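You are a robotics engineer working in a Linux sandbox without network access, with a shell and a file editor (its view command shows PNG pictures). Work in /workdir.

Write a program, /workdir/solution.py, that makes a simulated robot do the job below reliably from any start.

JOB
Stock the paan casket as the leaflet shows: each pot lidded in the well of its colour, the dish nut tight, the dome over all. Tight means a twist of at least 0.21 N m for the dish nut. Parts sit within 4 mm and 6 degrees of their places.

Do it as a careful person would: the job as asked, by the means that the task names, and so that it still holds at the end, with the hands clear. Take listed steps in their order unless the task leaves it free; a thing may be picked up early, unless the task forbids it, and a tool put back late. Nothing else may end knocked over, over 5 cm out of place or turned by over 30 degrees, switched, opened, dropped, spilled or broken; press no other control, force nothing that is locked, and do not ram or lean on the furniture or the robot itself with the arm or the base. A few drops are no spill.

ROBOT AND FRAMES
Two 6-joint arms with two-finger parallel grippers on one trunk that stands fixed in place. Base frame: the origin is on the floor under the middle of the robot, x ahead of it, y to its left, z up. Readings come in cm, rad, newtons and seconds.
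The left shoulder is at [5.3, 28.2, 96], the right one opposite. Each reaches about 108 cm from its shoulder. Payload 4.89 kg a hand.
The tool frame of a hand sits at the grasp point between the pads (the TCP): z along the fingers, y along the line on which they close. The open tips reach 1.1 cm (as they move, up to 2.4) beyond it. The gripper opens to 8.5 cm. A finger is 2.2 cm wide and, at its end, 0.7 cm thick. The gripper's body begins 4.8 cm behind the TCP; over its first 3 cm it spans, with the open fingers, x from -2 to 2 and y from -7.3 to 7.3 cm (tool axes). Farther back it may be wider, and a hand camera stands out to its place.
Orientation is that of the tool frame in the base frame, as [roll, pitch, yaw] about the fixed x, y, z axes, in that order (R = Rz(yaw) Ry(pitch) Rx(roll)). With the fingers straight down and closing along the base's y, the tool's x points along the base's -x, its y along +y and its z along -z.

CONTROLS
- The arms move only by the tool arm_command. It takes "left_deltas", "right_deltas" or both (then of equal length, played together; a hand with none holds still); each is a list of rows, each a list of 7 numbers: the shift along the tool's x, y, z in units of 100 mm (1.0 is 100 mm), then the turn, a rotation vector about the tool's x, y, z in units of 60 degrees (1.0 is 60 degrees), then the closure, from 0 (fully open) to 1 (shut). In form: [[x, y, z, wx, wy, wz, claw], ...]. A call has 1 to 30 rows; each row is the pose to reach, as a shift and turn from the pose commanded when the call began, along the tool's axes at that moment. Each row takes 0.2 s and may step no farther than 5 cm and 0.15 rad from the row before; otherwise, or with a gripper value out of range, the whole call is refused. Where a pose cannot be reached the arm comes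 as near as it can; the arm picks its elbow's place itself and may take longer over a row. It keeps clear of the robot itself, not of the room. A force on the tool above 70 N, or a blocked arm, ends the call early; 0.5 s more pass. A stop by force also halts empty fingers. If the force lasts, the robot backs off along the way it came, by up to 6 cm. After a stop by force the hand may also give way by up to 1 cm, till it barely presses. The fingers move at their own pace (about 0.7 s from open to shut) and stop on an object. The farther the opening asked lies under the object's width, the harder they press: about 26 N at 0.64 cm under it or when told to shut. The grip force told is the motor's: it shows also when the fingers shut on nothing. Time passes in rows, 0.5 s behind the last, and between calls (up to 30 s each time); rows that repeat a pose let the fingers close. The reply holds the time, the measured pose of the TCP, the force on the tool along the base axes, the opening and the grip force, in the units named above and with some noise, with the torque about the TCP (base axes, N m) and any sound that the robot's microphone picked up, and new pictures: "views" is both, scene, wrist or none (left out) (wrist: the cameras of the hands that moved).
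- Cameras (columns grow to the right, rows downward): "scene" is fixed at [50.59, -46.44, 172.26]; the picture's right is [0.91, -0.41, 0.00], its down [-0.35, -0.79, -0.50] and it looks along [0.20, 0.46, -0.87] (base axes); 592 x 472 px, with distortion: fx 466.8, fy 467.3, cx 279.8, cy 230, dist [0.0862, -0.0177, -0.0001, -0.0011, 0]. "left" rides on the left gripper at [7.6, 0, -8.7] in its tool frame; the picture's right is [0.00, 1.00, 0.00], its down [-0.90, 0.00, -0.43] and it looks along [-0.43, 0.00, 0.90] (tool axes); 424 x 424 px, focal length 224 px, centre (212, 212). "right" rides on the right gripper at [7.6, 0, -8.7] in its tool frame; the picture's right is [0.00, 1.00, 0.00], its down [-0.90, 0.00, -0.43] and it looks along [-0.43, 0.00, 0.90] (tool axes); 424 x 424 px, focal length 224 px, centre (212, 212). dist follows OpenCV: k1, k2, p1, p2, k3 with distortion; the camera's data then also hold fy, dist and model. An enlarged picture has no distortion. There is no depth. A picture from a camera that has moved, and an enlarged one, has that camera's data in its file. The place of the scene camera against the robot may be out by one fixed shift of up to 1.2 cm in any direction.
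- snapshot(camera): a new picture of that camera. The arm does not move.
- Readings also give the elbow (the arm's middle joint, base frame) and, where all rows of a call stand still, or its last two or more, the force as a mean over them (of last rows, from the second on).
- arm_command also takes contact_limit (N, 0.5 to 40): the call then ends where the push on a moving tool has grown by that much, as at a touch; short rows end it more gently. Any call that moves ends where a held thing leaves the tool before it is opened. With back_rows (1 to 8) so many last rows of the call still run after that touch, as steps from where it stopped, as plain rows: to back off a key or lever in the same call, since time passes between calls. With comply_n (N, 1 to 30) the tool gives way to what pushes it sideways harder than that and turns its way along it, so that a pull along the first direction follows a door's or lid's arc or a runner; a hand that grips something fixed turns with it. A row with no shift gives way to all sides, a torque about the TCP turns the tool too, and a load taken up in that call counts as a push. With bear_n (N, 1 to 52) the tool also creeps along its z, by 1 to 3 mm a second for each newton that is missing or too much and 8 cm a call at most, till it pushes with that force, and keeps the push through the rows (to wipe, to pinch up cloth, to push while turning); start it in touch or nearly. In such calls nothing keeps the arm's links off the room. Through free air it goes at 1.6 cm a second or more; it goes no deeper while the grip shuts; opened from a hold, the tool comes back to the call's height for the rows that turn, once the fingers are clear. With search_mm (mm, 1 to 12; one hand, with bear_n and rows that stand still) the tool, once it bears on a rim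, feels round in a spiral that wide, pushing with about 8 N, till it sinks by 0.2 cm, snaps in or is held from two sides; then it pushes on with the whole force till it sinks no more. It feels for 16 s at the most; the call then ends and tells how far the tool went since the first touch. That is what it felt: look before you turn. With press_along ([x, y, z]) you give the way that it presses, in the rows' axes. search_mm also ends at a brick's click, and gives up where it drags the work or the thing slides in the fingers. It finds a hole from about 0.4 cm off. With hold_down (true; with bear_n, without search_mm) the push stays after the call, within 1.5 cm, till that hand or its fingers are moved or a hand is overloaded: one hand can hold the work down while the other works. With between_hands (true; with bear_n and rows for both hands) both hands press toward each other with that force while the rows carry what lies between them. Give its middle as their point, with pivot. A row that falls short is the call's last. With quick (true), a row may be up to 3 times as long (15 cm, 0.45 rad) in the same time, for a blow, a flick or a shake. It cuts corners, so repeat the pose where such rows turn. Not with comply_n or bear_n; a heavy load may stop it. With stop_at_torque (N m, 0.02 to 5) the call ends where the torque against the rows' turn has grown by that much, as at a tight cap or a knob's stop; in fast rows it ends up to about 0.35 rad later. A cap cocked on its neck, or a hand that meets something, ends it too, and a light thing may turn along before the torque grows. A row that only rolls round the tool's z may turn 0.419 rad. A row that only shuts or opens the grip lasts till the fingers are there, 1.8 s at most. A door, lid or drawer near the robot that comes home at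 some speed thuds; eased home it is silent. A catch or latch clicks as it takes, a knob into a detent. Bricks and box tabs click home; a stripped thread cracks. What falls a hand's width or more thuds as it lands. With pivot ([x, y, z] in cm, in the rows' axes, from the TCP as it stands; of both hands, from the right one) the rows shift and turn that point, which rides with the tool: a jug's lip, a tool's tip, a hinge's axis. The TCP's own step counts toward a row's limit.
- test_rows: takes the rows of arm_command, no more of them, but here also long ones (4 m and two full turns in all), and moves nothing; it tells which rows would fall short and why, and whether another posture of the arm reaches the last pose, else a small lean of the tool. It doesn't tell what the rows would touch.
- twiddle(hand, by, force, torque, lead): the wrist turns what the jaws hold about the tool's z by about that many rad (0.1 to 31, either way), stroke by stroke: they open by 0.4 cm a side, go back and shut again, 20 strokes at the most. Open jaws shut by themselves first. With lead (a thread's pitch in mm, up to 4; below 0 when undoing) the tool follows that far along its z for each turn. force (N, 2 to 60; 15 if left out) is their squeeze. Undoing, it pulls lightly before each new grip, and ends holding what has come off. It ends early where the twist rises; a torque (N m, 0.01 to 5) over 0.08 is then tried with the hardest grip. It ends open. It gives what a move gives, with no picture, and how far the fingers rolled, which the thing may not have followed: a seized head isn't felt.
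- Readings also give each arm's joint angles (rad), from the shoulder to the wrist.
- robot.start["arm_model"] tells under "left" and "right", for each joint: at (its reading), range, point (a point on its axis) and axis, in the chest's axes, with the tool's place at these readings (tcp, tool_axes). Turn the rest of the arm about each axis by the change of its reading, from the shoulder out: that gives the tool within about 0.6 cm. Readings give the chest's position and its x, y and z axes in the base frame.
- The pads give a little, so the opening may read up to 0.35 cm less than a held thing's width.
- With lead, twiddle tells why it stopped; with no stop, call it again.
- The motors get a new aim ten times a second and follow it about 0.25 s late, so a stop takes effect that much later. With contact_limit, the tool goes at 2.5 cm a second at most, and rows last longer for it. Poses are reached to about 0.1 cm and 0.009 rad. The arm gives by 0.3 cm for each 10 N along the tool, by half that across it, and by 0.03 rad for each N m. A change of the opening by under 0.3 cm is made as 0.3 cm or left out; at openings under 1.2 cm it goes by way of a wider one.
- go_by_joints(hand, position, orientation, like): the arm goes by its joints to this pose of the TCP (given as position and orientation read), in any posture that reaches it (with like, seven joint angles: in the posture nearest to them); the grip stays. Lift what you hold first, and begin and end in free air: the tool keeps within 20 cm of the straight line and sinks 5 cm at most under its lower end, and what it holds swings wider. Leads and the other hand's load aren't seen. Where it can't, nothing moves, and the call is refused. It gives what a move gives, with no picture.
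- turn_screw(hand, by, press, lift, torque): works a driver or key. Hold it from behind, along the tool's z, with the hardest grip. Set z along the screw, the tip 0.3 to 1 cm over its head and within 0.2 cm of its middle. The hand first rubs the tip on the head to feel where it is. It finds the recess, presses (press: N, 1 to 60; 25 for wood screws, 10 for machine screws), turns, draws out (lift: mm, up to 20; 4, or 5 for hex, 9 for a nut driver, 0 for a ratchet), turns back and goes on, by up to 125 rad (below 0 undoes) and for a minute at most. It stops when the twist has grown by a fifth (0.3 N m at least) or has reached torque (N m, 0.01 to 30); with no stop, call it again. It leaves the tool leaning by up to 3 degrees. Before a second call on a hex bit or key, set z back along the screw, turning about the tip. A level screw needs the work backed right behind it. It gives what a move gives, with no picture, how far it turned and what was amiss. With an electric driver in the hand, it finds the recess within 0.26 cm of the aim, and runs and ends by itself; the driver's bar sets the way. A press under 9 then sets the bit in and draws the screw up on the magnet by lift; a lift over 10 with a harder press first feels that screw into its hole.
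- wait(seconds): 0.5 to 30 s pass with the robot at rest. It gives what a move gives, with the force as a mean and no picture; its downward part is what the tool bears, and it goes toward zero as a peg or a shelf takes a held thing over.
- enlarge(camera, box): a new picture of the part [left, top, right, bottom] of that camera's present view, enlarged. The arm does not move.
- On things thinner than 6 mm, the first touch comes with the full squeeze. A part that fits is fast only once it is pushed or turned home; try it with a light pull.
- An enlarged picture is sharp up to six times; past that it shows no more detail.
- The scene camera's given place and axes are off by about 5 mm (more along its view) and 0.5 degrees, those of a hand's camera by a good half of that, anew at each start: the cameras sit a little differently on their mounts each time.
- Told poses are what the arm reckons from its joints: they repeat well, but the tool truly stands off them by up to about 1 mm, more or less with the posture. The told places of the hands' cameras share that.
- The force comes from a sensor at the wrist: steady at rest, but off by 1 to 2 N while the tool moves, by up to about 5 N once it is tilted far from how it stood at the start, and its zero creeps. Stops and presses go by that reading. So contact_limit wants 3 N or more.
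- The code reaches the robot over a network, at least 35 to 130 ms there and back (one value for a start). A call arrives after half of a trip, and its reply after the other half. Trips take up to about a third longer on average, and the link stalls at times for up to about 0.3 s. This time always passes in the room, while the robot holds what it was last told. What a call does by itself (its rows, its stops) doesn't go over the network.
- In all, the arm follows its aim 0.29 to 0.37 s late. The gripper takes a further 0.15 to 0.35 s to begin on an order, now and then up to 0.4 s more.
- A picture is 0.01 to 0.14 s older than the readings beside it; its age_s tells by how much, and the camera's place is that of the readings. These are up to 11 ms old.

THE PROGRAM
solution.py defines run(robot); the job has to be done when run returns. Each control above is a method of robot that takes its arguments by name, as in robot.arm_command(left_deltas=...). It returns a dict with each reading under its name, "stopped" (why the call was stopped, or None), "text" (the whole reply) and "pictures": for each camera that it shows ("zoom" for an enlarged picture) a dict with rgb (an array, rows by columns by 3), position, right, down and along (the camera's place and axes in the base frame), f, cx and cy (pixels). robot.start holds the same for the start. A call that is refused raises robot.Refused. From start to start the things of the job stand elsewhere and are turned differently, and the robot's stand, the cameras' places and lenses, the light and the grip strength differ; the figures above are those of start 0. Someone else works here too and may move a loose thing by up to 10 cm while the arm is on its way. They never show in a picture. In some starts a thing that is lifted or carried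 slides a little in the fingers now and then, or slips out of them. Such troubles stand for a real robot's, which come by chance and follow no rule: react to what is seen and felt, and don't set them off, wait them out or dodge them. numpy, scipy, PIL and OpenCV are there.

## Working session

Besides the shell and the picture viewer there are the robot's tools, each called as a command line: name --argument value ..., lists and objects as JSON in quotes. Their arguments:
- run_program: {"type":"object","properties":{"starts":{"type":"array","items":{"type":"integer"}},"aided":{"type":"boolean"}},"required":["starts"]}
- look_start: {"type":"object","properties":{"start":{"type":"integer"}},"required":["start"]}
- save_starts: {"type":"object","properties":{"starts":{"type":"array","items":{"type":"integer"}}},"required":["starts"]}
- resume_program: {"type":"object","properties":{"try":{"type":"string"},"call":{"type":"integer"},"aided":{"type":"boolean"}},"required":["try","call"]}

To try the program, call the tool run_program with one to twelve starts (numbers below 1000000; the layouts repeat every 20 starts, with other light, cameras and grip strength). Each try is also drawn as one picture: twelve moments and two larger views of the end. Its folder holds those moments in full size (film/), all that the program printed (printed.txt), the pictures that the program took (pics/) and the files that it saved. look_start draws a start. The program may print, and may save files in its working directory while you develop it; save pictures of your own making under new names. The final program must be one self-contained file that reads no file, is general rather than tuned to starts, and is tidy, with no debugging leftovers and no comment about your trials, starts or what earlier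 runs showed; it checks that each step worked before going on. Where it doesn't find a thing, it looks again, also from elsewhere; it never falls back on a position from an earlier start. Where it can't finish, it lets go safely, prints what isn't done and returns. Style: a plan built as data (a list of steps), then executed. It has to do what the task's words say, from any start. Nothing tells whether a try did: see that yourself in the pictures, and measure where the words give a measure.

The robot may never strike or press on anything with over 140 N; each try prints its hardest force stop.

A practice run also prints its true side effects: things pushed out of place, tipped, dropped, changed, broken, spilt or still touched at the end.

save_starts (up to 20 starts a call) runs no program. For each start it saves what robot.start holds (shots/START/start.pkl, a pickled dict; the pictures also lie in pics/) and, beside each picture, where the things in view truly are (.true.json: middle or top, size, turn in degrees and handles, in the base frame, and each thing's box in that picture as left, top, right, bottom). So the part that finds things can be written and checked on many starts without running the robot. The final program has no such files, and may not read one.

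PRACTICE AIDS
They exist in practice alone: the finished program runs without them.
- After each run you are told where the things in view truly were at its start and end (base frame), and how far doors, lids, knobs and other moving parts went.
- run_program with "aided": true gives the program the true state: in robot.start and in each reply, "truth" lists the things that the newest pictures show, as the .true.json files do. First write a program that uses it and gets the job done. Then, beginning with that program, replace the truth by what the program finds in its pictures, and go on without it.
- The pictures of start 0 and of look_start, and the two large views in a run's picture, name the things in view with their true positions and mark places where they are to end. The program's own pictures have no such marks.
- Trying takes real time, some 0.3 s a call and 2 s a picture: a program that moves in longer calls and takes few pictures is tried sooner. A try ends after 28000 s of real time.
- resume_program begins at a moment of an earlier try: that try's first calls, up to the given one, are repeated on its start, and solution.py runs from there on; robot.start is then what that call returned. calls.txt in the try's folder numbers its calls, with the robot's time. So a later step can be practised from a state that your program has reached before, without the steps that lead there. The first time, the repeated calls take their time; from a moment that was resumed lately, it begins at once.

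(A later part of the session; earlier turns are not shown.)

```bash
        return np.array([[np.nan] * 2 if colour is None else colour for colour in colours])

    def with_wells_named(self, view, tray):
        """The tray turned by those fifths that bring each well's colour to its known place."""
        if tray.colour is None or len(tray.cargo) >= 10:
            return tray
        colours = self.well_colours(view, replace(tray, cargo=()))
        errors = [np.nansum(norm(np.roll(colours, -k, axis=0) - tray.colour)) + 0.6 * (k > 0) for k in range(5)]
        return replace(tray, axes=tray.axes @ turn(UP, 72 * np.argmin(errors)))

    # ---- steps: finding things

    def find_tray(self):
        """Finds the tray from high up, with a hand that is free, and then looks at it closely."""
        last, free = self.tray, [arm for arm in self.arms if not arm.load]
        middle = flat(sum(arm.base for arm in self.arms) / 2) + [76, 0, 0] if last is None else flat(last.middle)
        for ahead, higher, arm in itertools.product((0, -14, 10), (0, -5, 5) if last is None else (0,), free):
            point = middle + [ahead, 6 * arm.sign, self.table + higher]
            view = self.overlook(arm, point, -15 * arm.sign, 10)
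            for guess in find_large(view, TRAY, self.table + higher, cargo=last.cargo if last else ()):
                try:
                    self.tray = replace(guess, colour=last and last.colour)
                    for pose in itertools.islice(self.vantages(arm, self.tray), 2):
                        self.travel(arm, pose)
                        view, tray = self.look_at(arm, self.tray, 2.5, 0.5)
                        if tray.score >= SURE:
                            if last is None:
                                self.home, self.table = tray.middle, tray.bottom
                            last = self.with_wells_named(view, tray)
                            return
                finally:
                    self.tray = last
        raise Trouble("the tray isn't to be seen")

    def calibrate(self, side):
        """Works out how the camera sits on the hand from looks at the tray from several sides."""
        arm = next(arm for arm in self.arms if arm.side == side)
        arm.mount_error, sightings = (np.zeros(3), np.zeros(3)), []
        for yaw, lean, distance in ((-105, 0, 27), (-30, -15, 30), (0, 25, 42), (30, 20, 27), (105, 0, 27)):
            point = self.tray.at(2.0)
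            wanted, room = attitude(arm.aim(point) + yaw * arm.sign, lean), self.room()
            outward = np.cross(point - arm.base, UP)
            poses = [arm.facing(point, turn(outward, more) @ wanted, distance + farther, 17)
                     for more in range(0, 41, 5) for farther in (0, 4, 8)]
            for pose in poses:
                if arm.spare(pose) > 1 and room.clearance(arm, pose, OPEN) > 1:
                    self.travel(arm, pose, OPEN)
                    view, tray = self.look_at(arm, self.tray, 2.0, 0.5)
                    if tray.score < SURE:
                        raise Trouble("the tray isn't where it was")
                    sightings.append((view, tray))
                    break
        if len(sightings) < 4:
            raise Trouble("the tray can't be seen from enough sides")
        shift, rotation, middle, misfit = mount_error(sightings)
        if misfit > 0.07:
            raise Trouble("the looks at the tray don't agree")
        arm.mount_error = shift, rotation
        self.tray = replace(self.tray, middle=middle)
        self.table = self.tray.bottom
        if self.tray.colour is None:
            colours = np.array([self.well_colours(view, tray) for view, tray in sightings])
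            if np.isnan(colours).all(axis=0).any():
                raise Trouble("a well's colour didn't show")
            self.tray.colour = np.nanmedian(colours, axis=0)

    def scan(self, arm, point, yaw, lean):
        """Looks over a stretch of the table: forgets parts that have gone, and gives what may be new ones."""
        view, found = self.overlook(arm, flat(point) + (self.table + 1) * UP, yaw, lean, 24), []
        for thing in list(self.loose):
            past = view.behind(self.blockers(arm, arm.pose, thing))
            if past.share(thing) > 0.8 and best_fit(past, [thing], 0.6, 1).score < 0.25:
                self.loose.remove(thing)
        for shape in (DOME, DISH):
            if shape in self.lacking():
                found += find_large(view, shape, self.table, self.back)
        if any(shape in SMALL for shape in self.lacking()):
            taken = self.things() + [thing for thing in found if thing.score > SURE]
            found += find_small(view, self.table, taken, self.back - 3)
        return found

    def comb(self, point, yaw):
        """Looks round a point for the missing parts, however they may lie; gives what may be such."""
        arm, point = self.nearest_first(point)[0], flat(point) + (self.table + 2) * UP
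        view = self.overlook(arm, point, arm.aim(point) + yaw * arm.sign, 5, 14).behind(self.blockers(arm, arm.pose))
        found = [thing for shape in self.lacking() for thing in find_fallen(view, shape, point, self.tray, self.loose)]
        return apart([thing for thing in found if thing.middle[0] < self.back])

    def searches(self):
        """Gives lists of what may be parts, from ever more thorough looks, first where one went astray."""
        def sweep(ahead, aside, yaw, lean):
            return apart([thing for arm in self.arms for thing in self.scan(
                arm, self.home + [ahead, aside * arm.sign, 0], yaw * arm.sign, lean)])

        if (point := self.astray) is not None:
            arm = self.nearest_first(point)[0]
            if norm(flat(point - self.tray.middle)) > TRAY.radius:
                yield [thing for thing in self.scan(arm, point, arm.aim(point), 5) if thing.score > 0.4]
            yield from (self.comb(point, yaw) for yaw in (0, 70))
            yield from (self.comb(self.tray.middle, yaw) for yaw in (-45, 110))
        yield from itertools.starmap(sweep, ((-8, 30, 0, 5), (-8, 30, 35, 18), (-5, 6, -20, 8), (-12, 42, -30, 0)))
        tiles = [self.home + [ahead, aside, 0] for ahead in (-16, 6) for aside in range(-55, 56, 22)]
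        for yaw in (20, 80):
            for tile in sorted(tiles, key=lambda tile: norm(tile - (self.home if point is None else point))):
                yield self.comb(tile, yaw)

    def take_stock(self):
        """Finds every part that isn't seated."""
        searches = self.searches()
        while self.lacking():
            self.guesses = []
            guesses = next(searches, None)
            if guesses is None:
                raise Trouble("not found: " + ", ".join(shape.name for shape in self.lacking()))
            self.guesses = sorted(guesses, key=lambda t: (t.shape is not DOME, t.score < 0.4, -t.middle[1]))
            while self.guesses and self.lacking():
                thing = self.inspect(self.guesses[0])
                del self.guesses[0]
                if thing and not any(overlap(thing, old) for old in self.loose):
                    self.loose.append(thing)
            for thing in sorted(self.loose, key=lambda t: t.score):
                if self.missing(thing.shape) < 0:
                    self.loose.remove(thing)
        self.guesses, self.astray = [], None

    def pairs(self, seats):
        """The loose parts that belong to these free seats, as (part, seat); pots go by their colours."""
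        parts = [thing for thing in self.loose if thing.shape is seats[0].shape]
        if seats[0].shape is not POT:
            return [(part, min(seats, key=lambda seat: norm(self.tray.seated(seat).middle - part.middle)))
                    for part in parts]
        errors = [(sum(norm(pot.colour - self.tray.colour[seat.well]) ** 2 for pot, seat in zip(order, seats)), order)
                  for order in itertools.permutations(parts)]
        return list(zip(min(errors, key=lambda pair: pair[0])[1], seats))

    # ---- planning a part's way

    def best_placing(self, arm, load, opening, target, room, near=None):
        """The cost and the pose of the best way to set the load down as the target stands, and to open so far."""
        above = (self.table + CARRY - target.bottom) * UP
        aside = flat(target.middle - self.tray.middle)
        first = bearing(aside) if norm(aside) > 1 else arm.aim(target.middle)
        options = []
        for pose in placings(load, target, first):
            spare = min(arm.spare(pose), arm.spare(pose.shifted(above)))
            if spare > 0.4:
                yaw = abs(arm.yaw_and_lean(pose)[0] - arm.aim(pose.tcp))
                options.append((0.003 * yaw + (0.02 * pose.turn_from(near) if near else 0) + 0.3 / spare, pose))

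        def narrowness(pose):
            cost = 0
            for share in (0, 0.2, 0.45, 1):
                if cost < np.inf:
                    gap = room.clearance(arm, pose.shifted(share * above), opening, enough=1.0)
                    cost = max(cost, tightness(gap, 1.0))
            return cost

        return cheapest(options, narrowness)

    def best_grasp(self, arm, part, seat, near=None):
        """The cost and the best grasp that can seat the part; with no seat, the one that rights it most."""
        room, onward, options = self.room(part), {}, []
        if part.tilt < 4:
            part = replace(part, axes=np.eye(3))
        floor = max(part.bottom, self.table + BOARD) if 4 <= part.tilt < 80 else min(part.bottom, self.table + BOARD)
        for grip in part.shape.grips[:1 if seat else None]:
            for grasp in grasps(arm, part, grip, floor + 0.13):
                pose = grasp.pose
                spare = min(arm.spare(pose), arm.spare(pose.back(9)))
                if spare > 0.6:
                    wanted, possible = righting_lean(pose.take(part))
                    slant, yaw = angle(pose.axes[:, 2], -UP), abs(arm.yaw_and_lean(pose)[0] - arm.aim(pose.tcp))
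                    cost = 0.03 * abs(grasp.lean) if seat else 0.05 * abs(wanted - possible) + 0.01 * abs(possible)
                    cost += 0.02 * slant + 0.004 * yaw + 0.7 / grasp.bite + 0.5 / spare + 2 * abs(pose.axes[2, 1])
                    cost += 2 * sum(norm(pose.tcp - old.tcp) < 1 and pose.turn_from(old) < 20 for old in self.missed)
                    options.append((cost + (0.02 * pose.turn_from(near) if near else 0), grasp))

        def surcharge(grasp):
            if seat and grasp.lean not in onward:
                onward[grasp.lean] = self.best_placing(
                    arm, grasp.pose.take(part), grasp.grip.width + RELEASE, self.tray.seated(seat), room)[0]
            cost = onward.get(grasp.lean, 0)
            for back, opening, wanted in ((0, grasp.opening, 1.2), (4, grasp.opening, 1.5), (9, grasp.opening, 2.0),
                                          (0, grasp.grip.width, 0.3)):
                if cost < np.inf:
                    gap = room.clearance(arm, grasp.pose.back(back), opening, enough=wanted)
                    cost += tightness(gap, wanted) / (1 + back / 4)
            return cost

        return cheapest(options, surcharge)

    def free_spots(self, shape):
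        """Points of the table or a board where a part may be stood: where one stood level, or between the boards."""
        spots = [flat(part.middle) + part.bottom * UP for part in self.vacated
                 if part.tilt < 3 and part.bottom < self.table + BOARD + 0.3 and part.shape.radius > shape.radius - 1]
        if shape in SMALL:
            front = min(thing.middle[0] for thing in (*self.things(), *self.vacated))
            spots += [np.array([x, self.home[1] + aside, self.table])
                      for x in np.arange(front + 2, self.home[0] + 8, 3) for aside in (-6, 0, 6)]
        margin = 2.5 if shape in SMALL else 0.5
        return [spot for spot in spots if not any(overlap(Thing(shape, spot), old, margin) for old in self.things())]

    # ---- taking and setting down

    def approach(self, grasp):
        """Feels its way down from over a grasp, and shuts the fingers."""
        arm, pose, width = grasp.arm, grasp.pose, grasp.grip.width
        self.missed.append(pose)
        if not arm.glide(pose.back(1.8), 0.5, contact_limit=6):
            arm.glide(pose, 0.22, contact_limit=3.5)
        if arm.stopped and (pose.tcp - arm.pose.tcp) @ pose.axes[:, 2] > 0.6:
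            raise Trouble("the fingers met something on their way")
        if arm.stopped:
            arm.glide(arm.pose.back(0.12 + tip_reach(width) - tip_reach(arm.opening)), 0.3)
        arm.set_opening(0)
        if not -0.5 < arm.opening - width < 0.35:
            arm.set_opening(max(arm.opening, width) + grasp.grip.slack)
            raise Trouble(f"the fingers didn't close on a part {width} cm wide")
        self.missed.pop()

    def pick(self, part, grasp, seat):
        """Takes the part, after looks from right over the grasp, and lifts it."""
        arm = grasp.arm
        for _ in range(3):
            self.travel(arm, grasp.pose.back(9), grasp.opening)
            seen = self.look_at(arm, part)[1]
            self.lose(part)
            if seen.score < (0.3 if alike(seen, part, 0.5) else SURE):
                raise Trouble(f"the {part.shape.name} isn't where it was")
            self.loose.append(part := seen)
            grasp = self.best_grasp(arm, part, seat, grasp.pose)[1]
            if grasp is None:
                raise Trouble(f"the {part.shape.name} can't be taken as it lies")
            if norm(grasp.pose.back(9).tcp - arm.pose.tcp) < 2 and grasp.pose.turn_from(arm.pose) < 12:
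                break
        self.travel(arm, grasp.pose.back(7), grasp.opening)
        self.lose(part)
        self.approach(grasp)
        self.vacated.append(part)
        load, squared = arm.pose.take(part), [1, 0, 1]
        arm.load = replace(load, middle=load.middle * squared, axes=swing(load.axis, load.axis * squared) @ load.axes)
        arm.grip = grasp.grip
        self.rise(arm)
        self.look_at_load(arm)

    def tray_vantage(self, arm, above):
        """A pose near `above` from which the camera sees enough of the tray past the load."""
        room, options = self.room(), []
        axis = arm.load.middle @ above.axes.T + above.tcp
        for yaw, aside in itertools.product(range(-135, 136, 45), (0, 4, 8, 12)):
            axes = turn(UP, yaw) @ above.axes
            pose = Pose(axis - axes @ arm.load.middle - aside * unit(flat(axes[:, 0])), axes)
            if arm.spare(pose) > 0.3:
                options.append((0.01 * abs(yaw) + 0.06 * aside, pose))

        def hindrance(pose):
            if norm(pose.tcp - above.tcp) > 0.01 and room.clearance(arm, pose, arm.opening, arm.load) < 1.2:
                return np.inf
            return 15 * max(0.0, 0.38 - arm.sight(pose, self.blockers(arm, pose, self.tray)).share(self.tray))

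        return cheapest(options, hindrance)[1] or above

    def line_up(self, arm, seat):
        """Brings the load right over its seat, by fresh looks at both; gives the pose that seats it."""
        goal, tray_steady = None, False
        for _ in range(8):
            target = self.tray.seated(seat)
            goal = self.best_placing(arm, arm.load, arm.grip.width + RELEASE, target, self.room(), goal)[1]
            if goal is None:
                if not self.bring_tray_near():
                    raise Trouble(f"the {seat.shape.name} can't be set down as it is held")
                tray_steady = False
                continue
            above = goal.shifted((self.table + CARRY - target.bottom) * UP)
            self.travel(arm, above if tray_steady else self.tray_vantage(arm, above))
            before = arm.load
            if not self.look_at_load(arm):
                raise Trouble(f"the {seat.shape.name} doesn't show in the fingers")
            if tray_steady:
                if norm(arm.load.middle - before.middle) < 0.2 and angle(arm.load.axis, before.axis) < 3:
                    return goal.shifted(goal.axes @ (before.middle - arm.load.middle) / 2)
            elif self.look_at_tray(arm):
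                tray_steady = norm(self.tray.seated(seat).middle - target.middle) < 1
            else:
                self.find_tray()
        raise Trouble(f"the {seat.shape.name} doesn't come to rest over its place")

    def lower(self, arm, goal, seat):
        """Lowers the load till it bears. Where it stops short, feels round for the post or pushes on gently."""
        guide, beyond = seat.entry - seat.height, goal.shifted(-0.5 * UP)
        if not arm.glide(goal.shifted((guide + 0.7) * UP), 0.5, contact_limit=6):
            arm.glide(beyond, 0.15, contact_limit=4)
        arm.check_load()
        short = arm.pose.tcp[2] - goal.tcp[2]
        if seat.shape in (DISH, NUT) and abs(short - guide) < 0.35:
            arm.follow([arm.pose] * 5, bear_n=8, search_mm=3, press_along=(-UP @ arm.pose.axes).tolist())
        elif 0.17 < short < guide + 0.2:
            arm.glide(beyond, 0.15, contact_limit=10)

    def place(self, arm, seat):
        """Sets the load into its seat and lets go only once it is seen there; gives the part as it was left."""
        for _ in range(3):
            self.lower(arm, self.line_up(arm, seat), seat)
            self.look_at_load(arm)
            tray = self.look_at(arm, self.tray, 0.6, 3.0)[1]
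            off = arm.pose.carry(arm.load).middle - tray.seated(seat).middle
            if tray.score > 0.3 and norm(flat(off)) < 0.35 and abs(off[2]) < 0.35:
                self.tray = tray if tray.score >= SURE else self.tray
                return self.let_go(arm, RELEASE)
            self.rise(arm)
        raise Trouble(f"the {seat.shape.name} doesn't go into its place")

    def let_go(self, arm, slack):
        """Opens the fingers and draws them back; gives the part as it was left."""
        part, arm.load = arm.pose.carry(arm.load), None
        self.astray = part.middle
        arm.set_opening(max(arm.opening, arm.grip.width) + slack)
        self.rise(arm)
        return part

    def confirm(self, arm, part, seat):
        """Checks from above that a part sits in its seat, and books it there."""
        self.loose.append(part)
        try:
            higher = max(0.0, part.top + 8 - arm.pose.tcp[2])
            self.travel(arm, arm.within_reach(arm.pose.shifted(higher * UP)), OPEN)
            for _ in range(2):
                seen = self.look_at(arm, part, 1.0)[1]
                if seen.score >= SURE and self.look_at_tray(arm) and self.sits(seen, seat):
                    self.tray.cargo += (seat,)
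                    return
                self.travel(arm, next(self.vantages(arm, part), arm.pose))
        finally:
            self.lose(part)
        raise Trouble(f"the {seat.shape.name} doesn't sit in its place")

    def put_down(self, arm):
        """Stands the load on a free place, as upright as the hand can lean."""
        shape, room, opening = arm.load.shape, self.room(), arm.grip.width + arm.grip.slack
        for share in (1, 0.8, 0.5, 0):
            axes = attitude(0, share * righting_lean(arm.load)[1])
            height = shape.depth(axes @ arm.load.axis) + 1

            def placing(spot):
                return self.best_placing(
                    arm, replace(arm.load, axes=axes.T), opening, Thing(shape, spot + height * UP), room)

            spots = [(0.03 * norm(spot - arm.pose.tcp), spot) for spot in self.free_spots(shape)]
            spot = cheapest(spots, lambda spot: placing(spot)[0])[1]
            if spot is not None:
                self.travel(arm, placing(spot)[1].shifted((self.table + CARRY - spot[2] - 1) * UP))
                break
        height = arm.pose.carry(arm.load).bottom - self.table
        if not arm.glide(arm.pose.shifted(min(0.0, BOARD + 1.5 - height) * UP), 0.5, contact_limit=6):
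            arm.glide(arm.pose.shifted(-3 * UP), 0.15, contact_limit=4)
        self.let_go(arm, arm.grip.slack)

    def lay_aside(self, part):
        """Takes a part in any way that works and stands it where it can be taken better."""
        grasp = min((self.best_grasp(arm, part, None) for arm in self.arms), key=lambda plan: plan[0])[1]
        if grasp is None:
            raise Trouble(f"the {part.shape.name} can't be taken as it lies")
        self.pick(part, grasp, None)
        self.put_down(grasp.arm)

    # ---- steps: doing the work

    def fill(self, seats):
        """Puts a part into each of these seats, beginning with any that lies on the tray."""
        for _ in range(len(seats) + 5):
            free = [seat for seat in seats if seat not in self.tray.cargo]
            if not free:
                return
            self.take_stock()
            strays = [part for part in self.loose if overlap(part, self.tray, 0)]
            if not strays:
                self.bring_tray_near()
            pairs = [(part, seat) for part, seat in self.pairs(free) if part in strays or not strays]
            if not self.seat_one(pairs):
                self.lay_aside((strays or pairs[0])[0])
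        raise Trouble(f"the {seats[0].shape.name} keeps coming to lie badly")

    def seat_one(self, pairs):
        """Seats the part that is easiest to take; tells whether there was any."""
        plans = []
        for part, seat in pairs:
            if self.sits(part, seat):
                self.loose.remove(part)
                self.tray.cargo += (seat,)
                return True
            for arm in self.nearest_first(part.middle):
                cost, grasp = self.best_grasp(arm, part, seat)
                if grasp:
                    plans.append((cost, part, grasp, seat))
                    break
        if plans:
            _, part, grasp, seat = min(plans, key=lambda plan: plan[0])
            self.pick(part, grasp, seat)
            self.confirm(grasp.arm, self.place(grasp.arm, seat), seat)
        return bool(plans)

    def spare_over_post(self, arm, middle):
        return arm.spare(Pose(flat(middle) + (self.table + 16) * UP, attitude(arm.aim(middle))))

    def in_reach(self, middle):
        """Tells whether the parts still to come could be put on a tray that stood here."""
        needs = [(self.nearest_first(part.middle)[0], REACH[part.shape]) for part in self.loose]
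        needs += [(arm, REACH[arm.load.shape]) for arm in self.arms if arm.load]
        spares = {arm: self.spare_over_post(arm, middle) for arm in self.arms}
        turnable = NUT_HOME in self.tray.cargo or max(spares.values()) > REACH[NUT]
        return turnable and all(spares[arm] > spare for arm, spare in needs)

    def way_is_free(self, goal):
        """Tells whether the tray can slide straight to this place."""
        way = flat(np.linspace(self.tray.middle, goal, 12))
        for part in self.loose:
            gaps = norm(way - flat(part.middle)) - TRAY.radius - part.shape.size
            if gaps.min() < min(0.7, gaps[0] - 0.05):
                return False
        return True

    def bring_tray_near(self):
        """Slides the tray toward the robot, between the boards, if it is out of reach. Tells whether it did."""
        if self.in_reach(self.tray.middle):
            return False
        spots = [self.home + [-nearer, aside, 0] for nearer in np.arange(-6, 18, 0.5) for aside in np.arange(-2, 2.1)]
        spots = [spot for spot in spots if self.in_reach(spot + [1.2, 0, 0])]
        for spot in sorted(spots, key=lambda spot: norm(spot - self.tray.middle) + abs(spot[1] - self.home[1]) / 2):
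            if self.way_is_free(spot):
                self.slide_tray(spot)
                return True
        return False

    def tray_grasp(self, arm, goal, near):
        """The cost and the best grasp that slides the tray to the goal by whatever is topmost on its post."""
        on_post = [seat for seat in self.tray.cargo if seat.well is None]
        handle = self.tray.seated(on_post[-1]) if on_post else self.tray
        shift, room, options = flat(goal - self.tray.middle), self.room(self.tray), []
        for grasp in grasps(arm, handle, replace(handle.shape.grips[0], leans=(0, 10, 20, 30)), self.table):
            poses = grasp.pose.back(9), grasp.pose, grasp.pose.shifted(shift), grasp.pose.shifted(shift).back(5)
            if min(map(arm.spare, poses)) > 0.8:
                options.append((0.03 * grasp.lean + 0.01 * grasp.pose.turn_from(near) + 1 / grasp.bite, grasp))
        return cheapest(options, lambda grasp: max(
            tightness(room.clearance(arm, grasp.pose.shifted(share * shift), 5.0), 2.0) for share in (0, 0.5, 1)))

    def slide_tray(self, goal):
        """Slides the tray over the table."""
        plans = [self.tray_grasp(arm, goal, arm.pose) for arm in self.arms if not arm.load]
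        grasp = min(plans, key=lambda plan: plan[0])[1]
        for _ in range(2):
            if grasp:
                arm = grasp.arm
                self.travel(arm, grasp.pose.back(9), grasp.opening)
                if not self.look_at_tray(arm):
                    raise Trouble("the tray isn't where it was")
                grasp = self.tray_grasp(arm, goal, grasp.pose)[1]
            if grasp is None:
                raise Trouble("the tray is out of reach")
            if grasp.pose.turn_from(arm.pose) < 12:
                break
        self.travel(arm, grasp.pose.back(7))
        self.approach(grasp)
        start, self.slid = arm.pose.tcp, True
        arm.glide(arm.pose.shifted(flat(goal - self.tray.middle)), 0.5, contact_limit=25)
        self.tray = replace(self.tray, middle=self.tray.middle + flat(arm.pose.tcp - start))
        arm.set_opening(grasp.opening)
        arm.glide(arm.within_reach(arm.pose.back(8), 0.3), 1.0)
        if not self.look_at_tray(arm) or norm(flat(self.tray.middle - goal)) > 1.5:
            raise Trouble("the tray didn't slide to where it should")

    def slide_tray_back(self):
        """Slides the tray back to near its first place, as far as the dome can still be put on."""
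        away = flat(self.tray.middle - self.home)
        if self.slid and norm(away) > 4.5:
            for distance in np.arange(3.5, norm(away) - 1, 0.5):
                spot = self.home + distance * unit(away)
                if self.in_reach(spot + [1.2, 0, 0]) and self.way_is_free(spot):
                    return self.slide_tray(spot)

    def thread_left(self, arm, axes):
        """Looks at the nut on the post; gives how far it has still to go down."""
        above = Pose(self.tray.seated(NUT_STARTED).middle + 7 * UP, axes)
        self.travel(arm, arm.within_reach(above, 0.3), NUT.grips[0].width + NUT.grips[0].slack)
        if not self.look_at_tray(arm):
            raise Trouble("the tray isn't where it was")
        guess, cargo = self.tray.seated(NUT_STARTED), self.tray.cargo
        self.tray.cargo = cargo[:-1]
        nut = self.look_at(arm, replace(guess, middle=guess.middle - 0.35 * UP), 1.0, 0.5)[1]
        if nut.score < SURE or norm(flat(nut.middle - guess.middle)) > 0.3:
            self.astray = guess.middle
            raise Trouble("the nut isn't on the post")
        self.tray.cargo = cargo
        return nut.middle[2] - self.tray.seated(NUT_HOME).middle[2]

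    def tighten(self):
        """Screws the nut down, till it is seen at the foot of its thread and a short turn meets the full twist."""
        if NUT_HOME in self.tray.cargo:
            return
        self.fill([NUT_STARTED])
        self.bring_tray_near()
        arm = max(self.arms, key=lambda arm: min(self.spare_over_post(arm, self.tray.middle), 2.0)
                  - norm(arm.pose.tcp - self.tray.middle) / 100)
        grip, axes, twist = NUT.grips[0], attitude(arm.aim(self.tray.middle)), TWISTS[0]
        for _ in range(7):
            left = self.thread_left(arm, axes)
            down = left < 0.2
            grasp = Grasp(arm, Pose(self.tray.at(NUT_HOME.height + left - 0.1 + tip_reach(grip.width)), axes), grip)
            self.travel(arm, grasp.pose.back(4))
            self.approach(grasp)
            radians = 2.0 if down else 2 * np.pi * 10 * left / THREAD_PITCH + 4
            for _ in range(4):
                if radians > 0.5 and not arm.stopped:
                    reply = arm.call("twiddle", hand=arm.side, by=min(radians, 25), lead=THREAD_PITCH, torque=twist)
                    radians -= abs(reply["fingers rolled"])
            firm = "torque asked" in (arm.stopped or "")
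            arm.set_opening(grasp.opening)
            arm.glide(arm.pose.back(4), 1.0)
            if down and firm:
                self.tray.cargo = (*self.tray.cargo[:-1], NUT_HOME)
                return
            if down:
                twist = TWISTS[1]
        raise Trouble("the nut doesn't come tight")

    def clear_hands(self):
        for arm in self.arms:
            self.drive(arm, self.parking(arm))

    # ---- when something goes wrong

    def empty_hands(self):
        """Sets down what the hands still hold, and lifts them."""
        for arm in self.arms:
            if arm.load:
                arm.set_opening(0)
                if arm.opening > 0.6:
                    self.rise(arm)
                    self.put_down(arm)
                else:
                    self.astray, arm.load = arm.pose.tcp, None
            elif arm.asked < 1:
                arm.set_opening(arm.opening + 1.4)
            self.rise(arm, CARRY if self.skyline_known() else TALLEST + 2)

    def recover(self):
        """Starts afresh with empty hands and a new look at the tray, which a fallen part may hide."""
        self.empty_hands()
        try:
            self.find_tray()
        except Trouble:
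            if self.astray is None or not self.lacking():
                raise

    def stand_down(self):
        self.empty_hands()
        self.clear_hands()


# ---------------------------------------------------------------- the plan

@dataclass(frozen=True)
class Step:
    text: str
    action: object
    arguments: tuple = ()
    tries: int = 6
    needed: bool = True


PLAN = [
    Step("find the tray", Job.find_tray, tries=1),
    Step("calibrate the right hand's camera", Job.calibrate, ("right",), tries=4),
    Step("calibrate the left hand's camera", Job.calibrate, ("left",), tries=4),
    Step("find the parts", Job.take_stock, tries=2),
    Step("put each pot into the well of its colour", Job.fill, (POT_SEATS,), tries=10),
    Step("put a lid on each pot", Job.fill, (LID_SEATS,), tries=10),
    Step("put the leaf dish onto the post", Job.fill, ([DISH_SEAT],)),
    Step("screw the nut on tight", Job.tighten, tries=8),
    Step("slide the tray back", Job.slide_tray_back, tries=2, needed=False),
    Step("put the dome over all", Job.fill, ([DOME_SEAT],)),
    Step("take the hands away", Job.clear_hands, tries=2),
]


def perform(job, step):
    """Does one step, starting afresh after each trouble; tells whether it worked."""
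    for attempt in range(step.tries):
        try:
            if attempt:
                job.recover()
            step.action(job, *step.arguments)
            return True
        except Trouble as trouble:
            print(f"{step.text}: {trouble}")
    return False


def run(robot):
    job = Job(robot)
    for number, step in enumerate(PLAN):
        if not perform(job, step) and step.needed:
            print("not done:", "; ".join(left.text for left in PLAN[number:-1]))
            perform(job, Step("let go", Job.stand_down, tries=1))
            return
    print("the casket is stocked and closed")
EOF
python - <<'EOF'
s=open('/workdir/dev/p3_arm.py').read()
s=s.replace('''    lean: float
    bite: float
''','''    lean: float = 0.0
    bite: float = 0.0
''')
open('/workdir/dev/p3_arm.py','w').write(s)
s=open('/workdir/dev/p2_vision.py').read()
s=s.replace('''def alike(a, b):
    return a.shape is b.shape is not TRAY and norm(a.middle - b.middle) < 0.5 and angle(a.axis, b.axis) < 15
''','''def alike(a, b, gap=0.5):
    return a.shape is b.shape is not TRAY and norm(a.middle - b.middle) < gap and angle(a.axis, b.axis) < 15
''')
s=s.replace('''            rated.append((worth, replace(thing, score=score if worth > 2 * thing.shape.size else min(score, SURE - 0.05))))
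''','''            rated.append((worth, replace(thing, score=score if worth > 2 * thing.shape.size else min(score, 0.4))))
''')
open('/workdir/dev/p2_vision.py','w').write(s)
EOF
awk 'length>120{print FILENAME": "FNR": "length}' p?_*.py; which pyflakes; python -m pyflakes --version
```

```text
which: no pyflakes in (/usr/local/sbin:/usr/local/bin:/usr/sbin:/usr/bin:/sbin:/bin)
python3.13: No module named pyflakes
```

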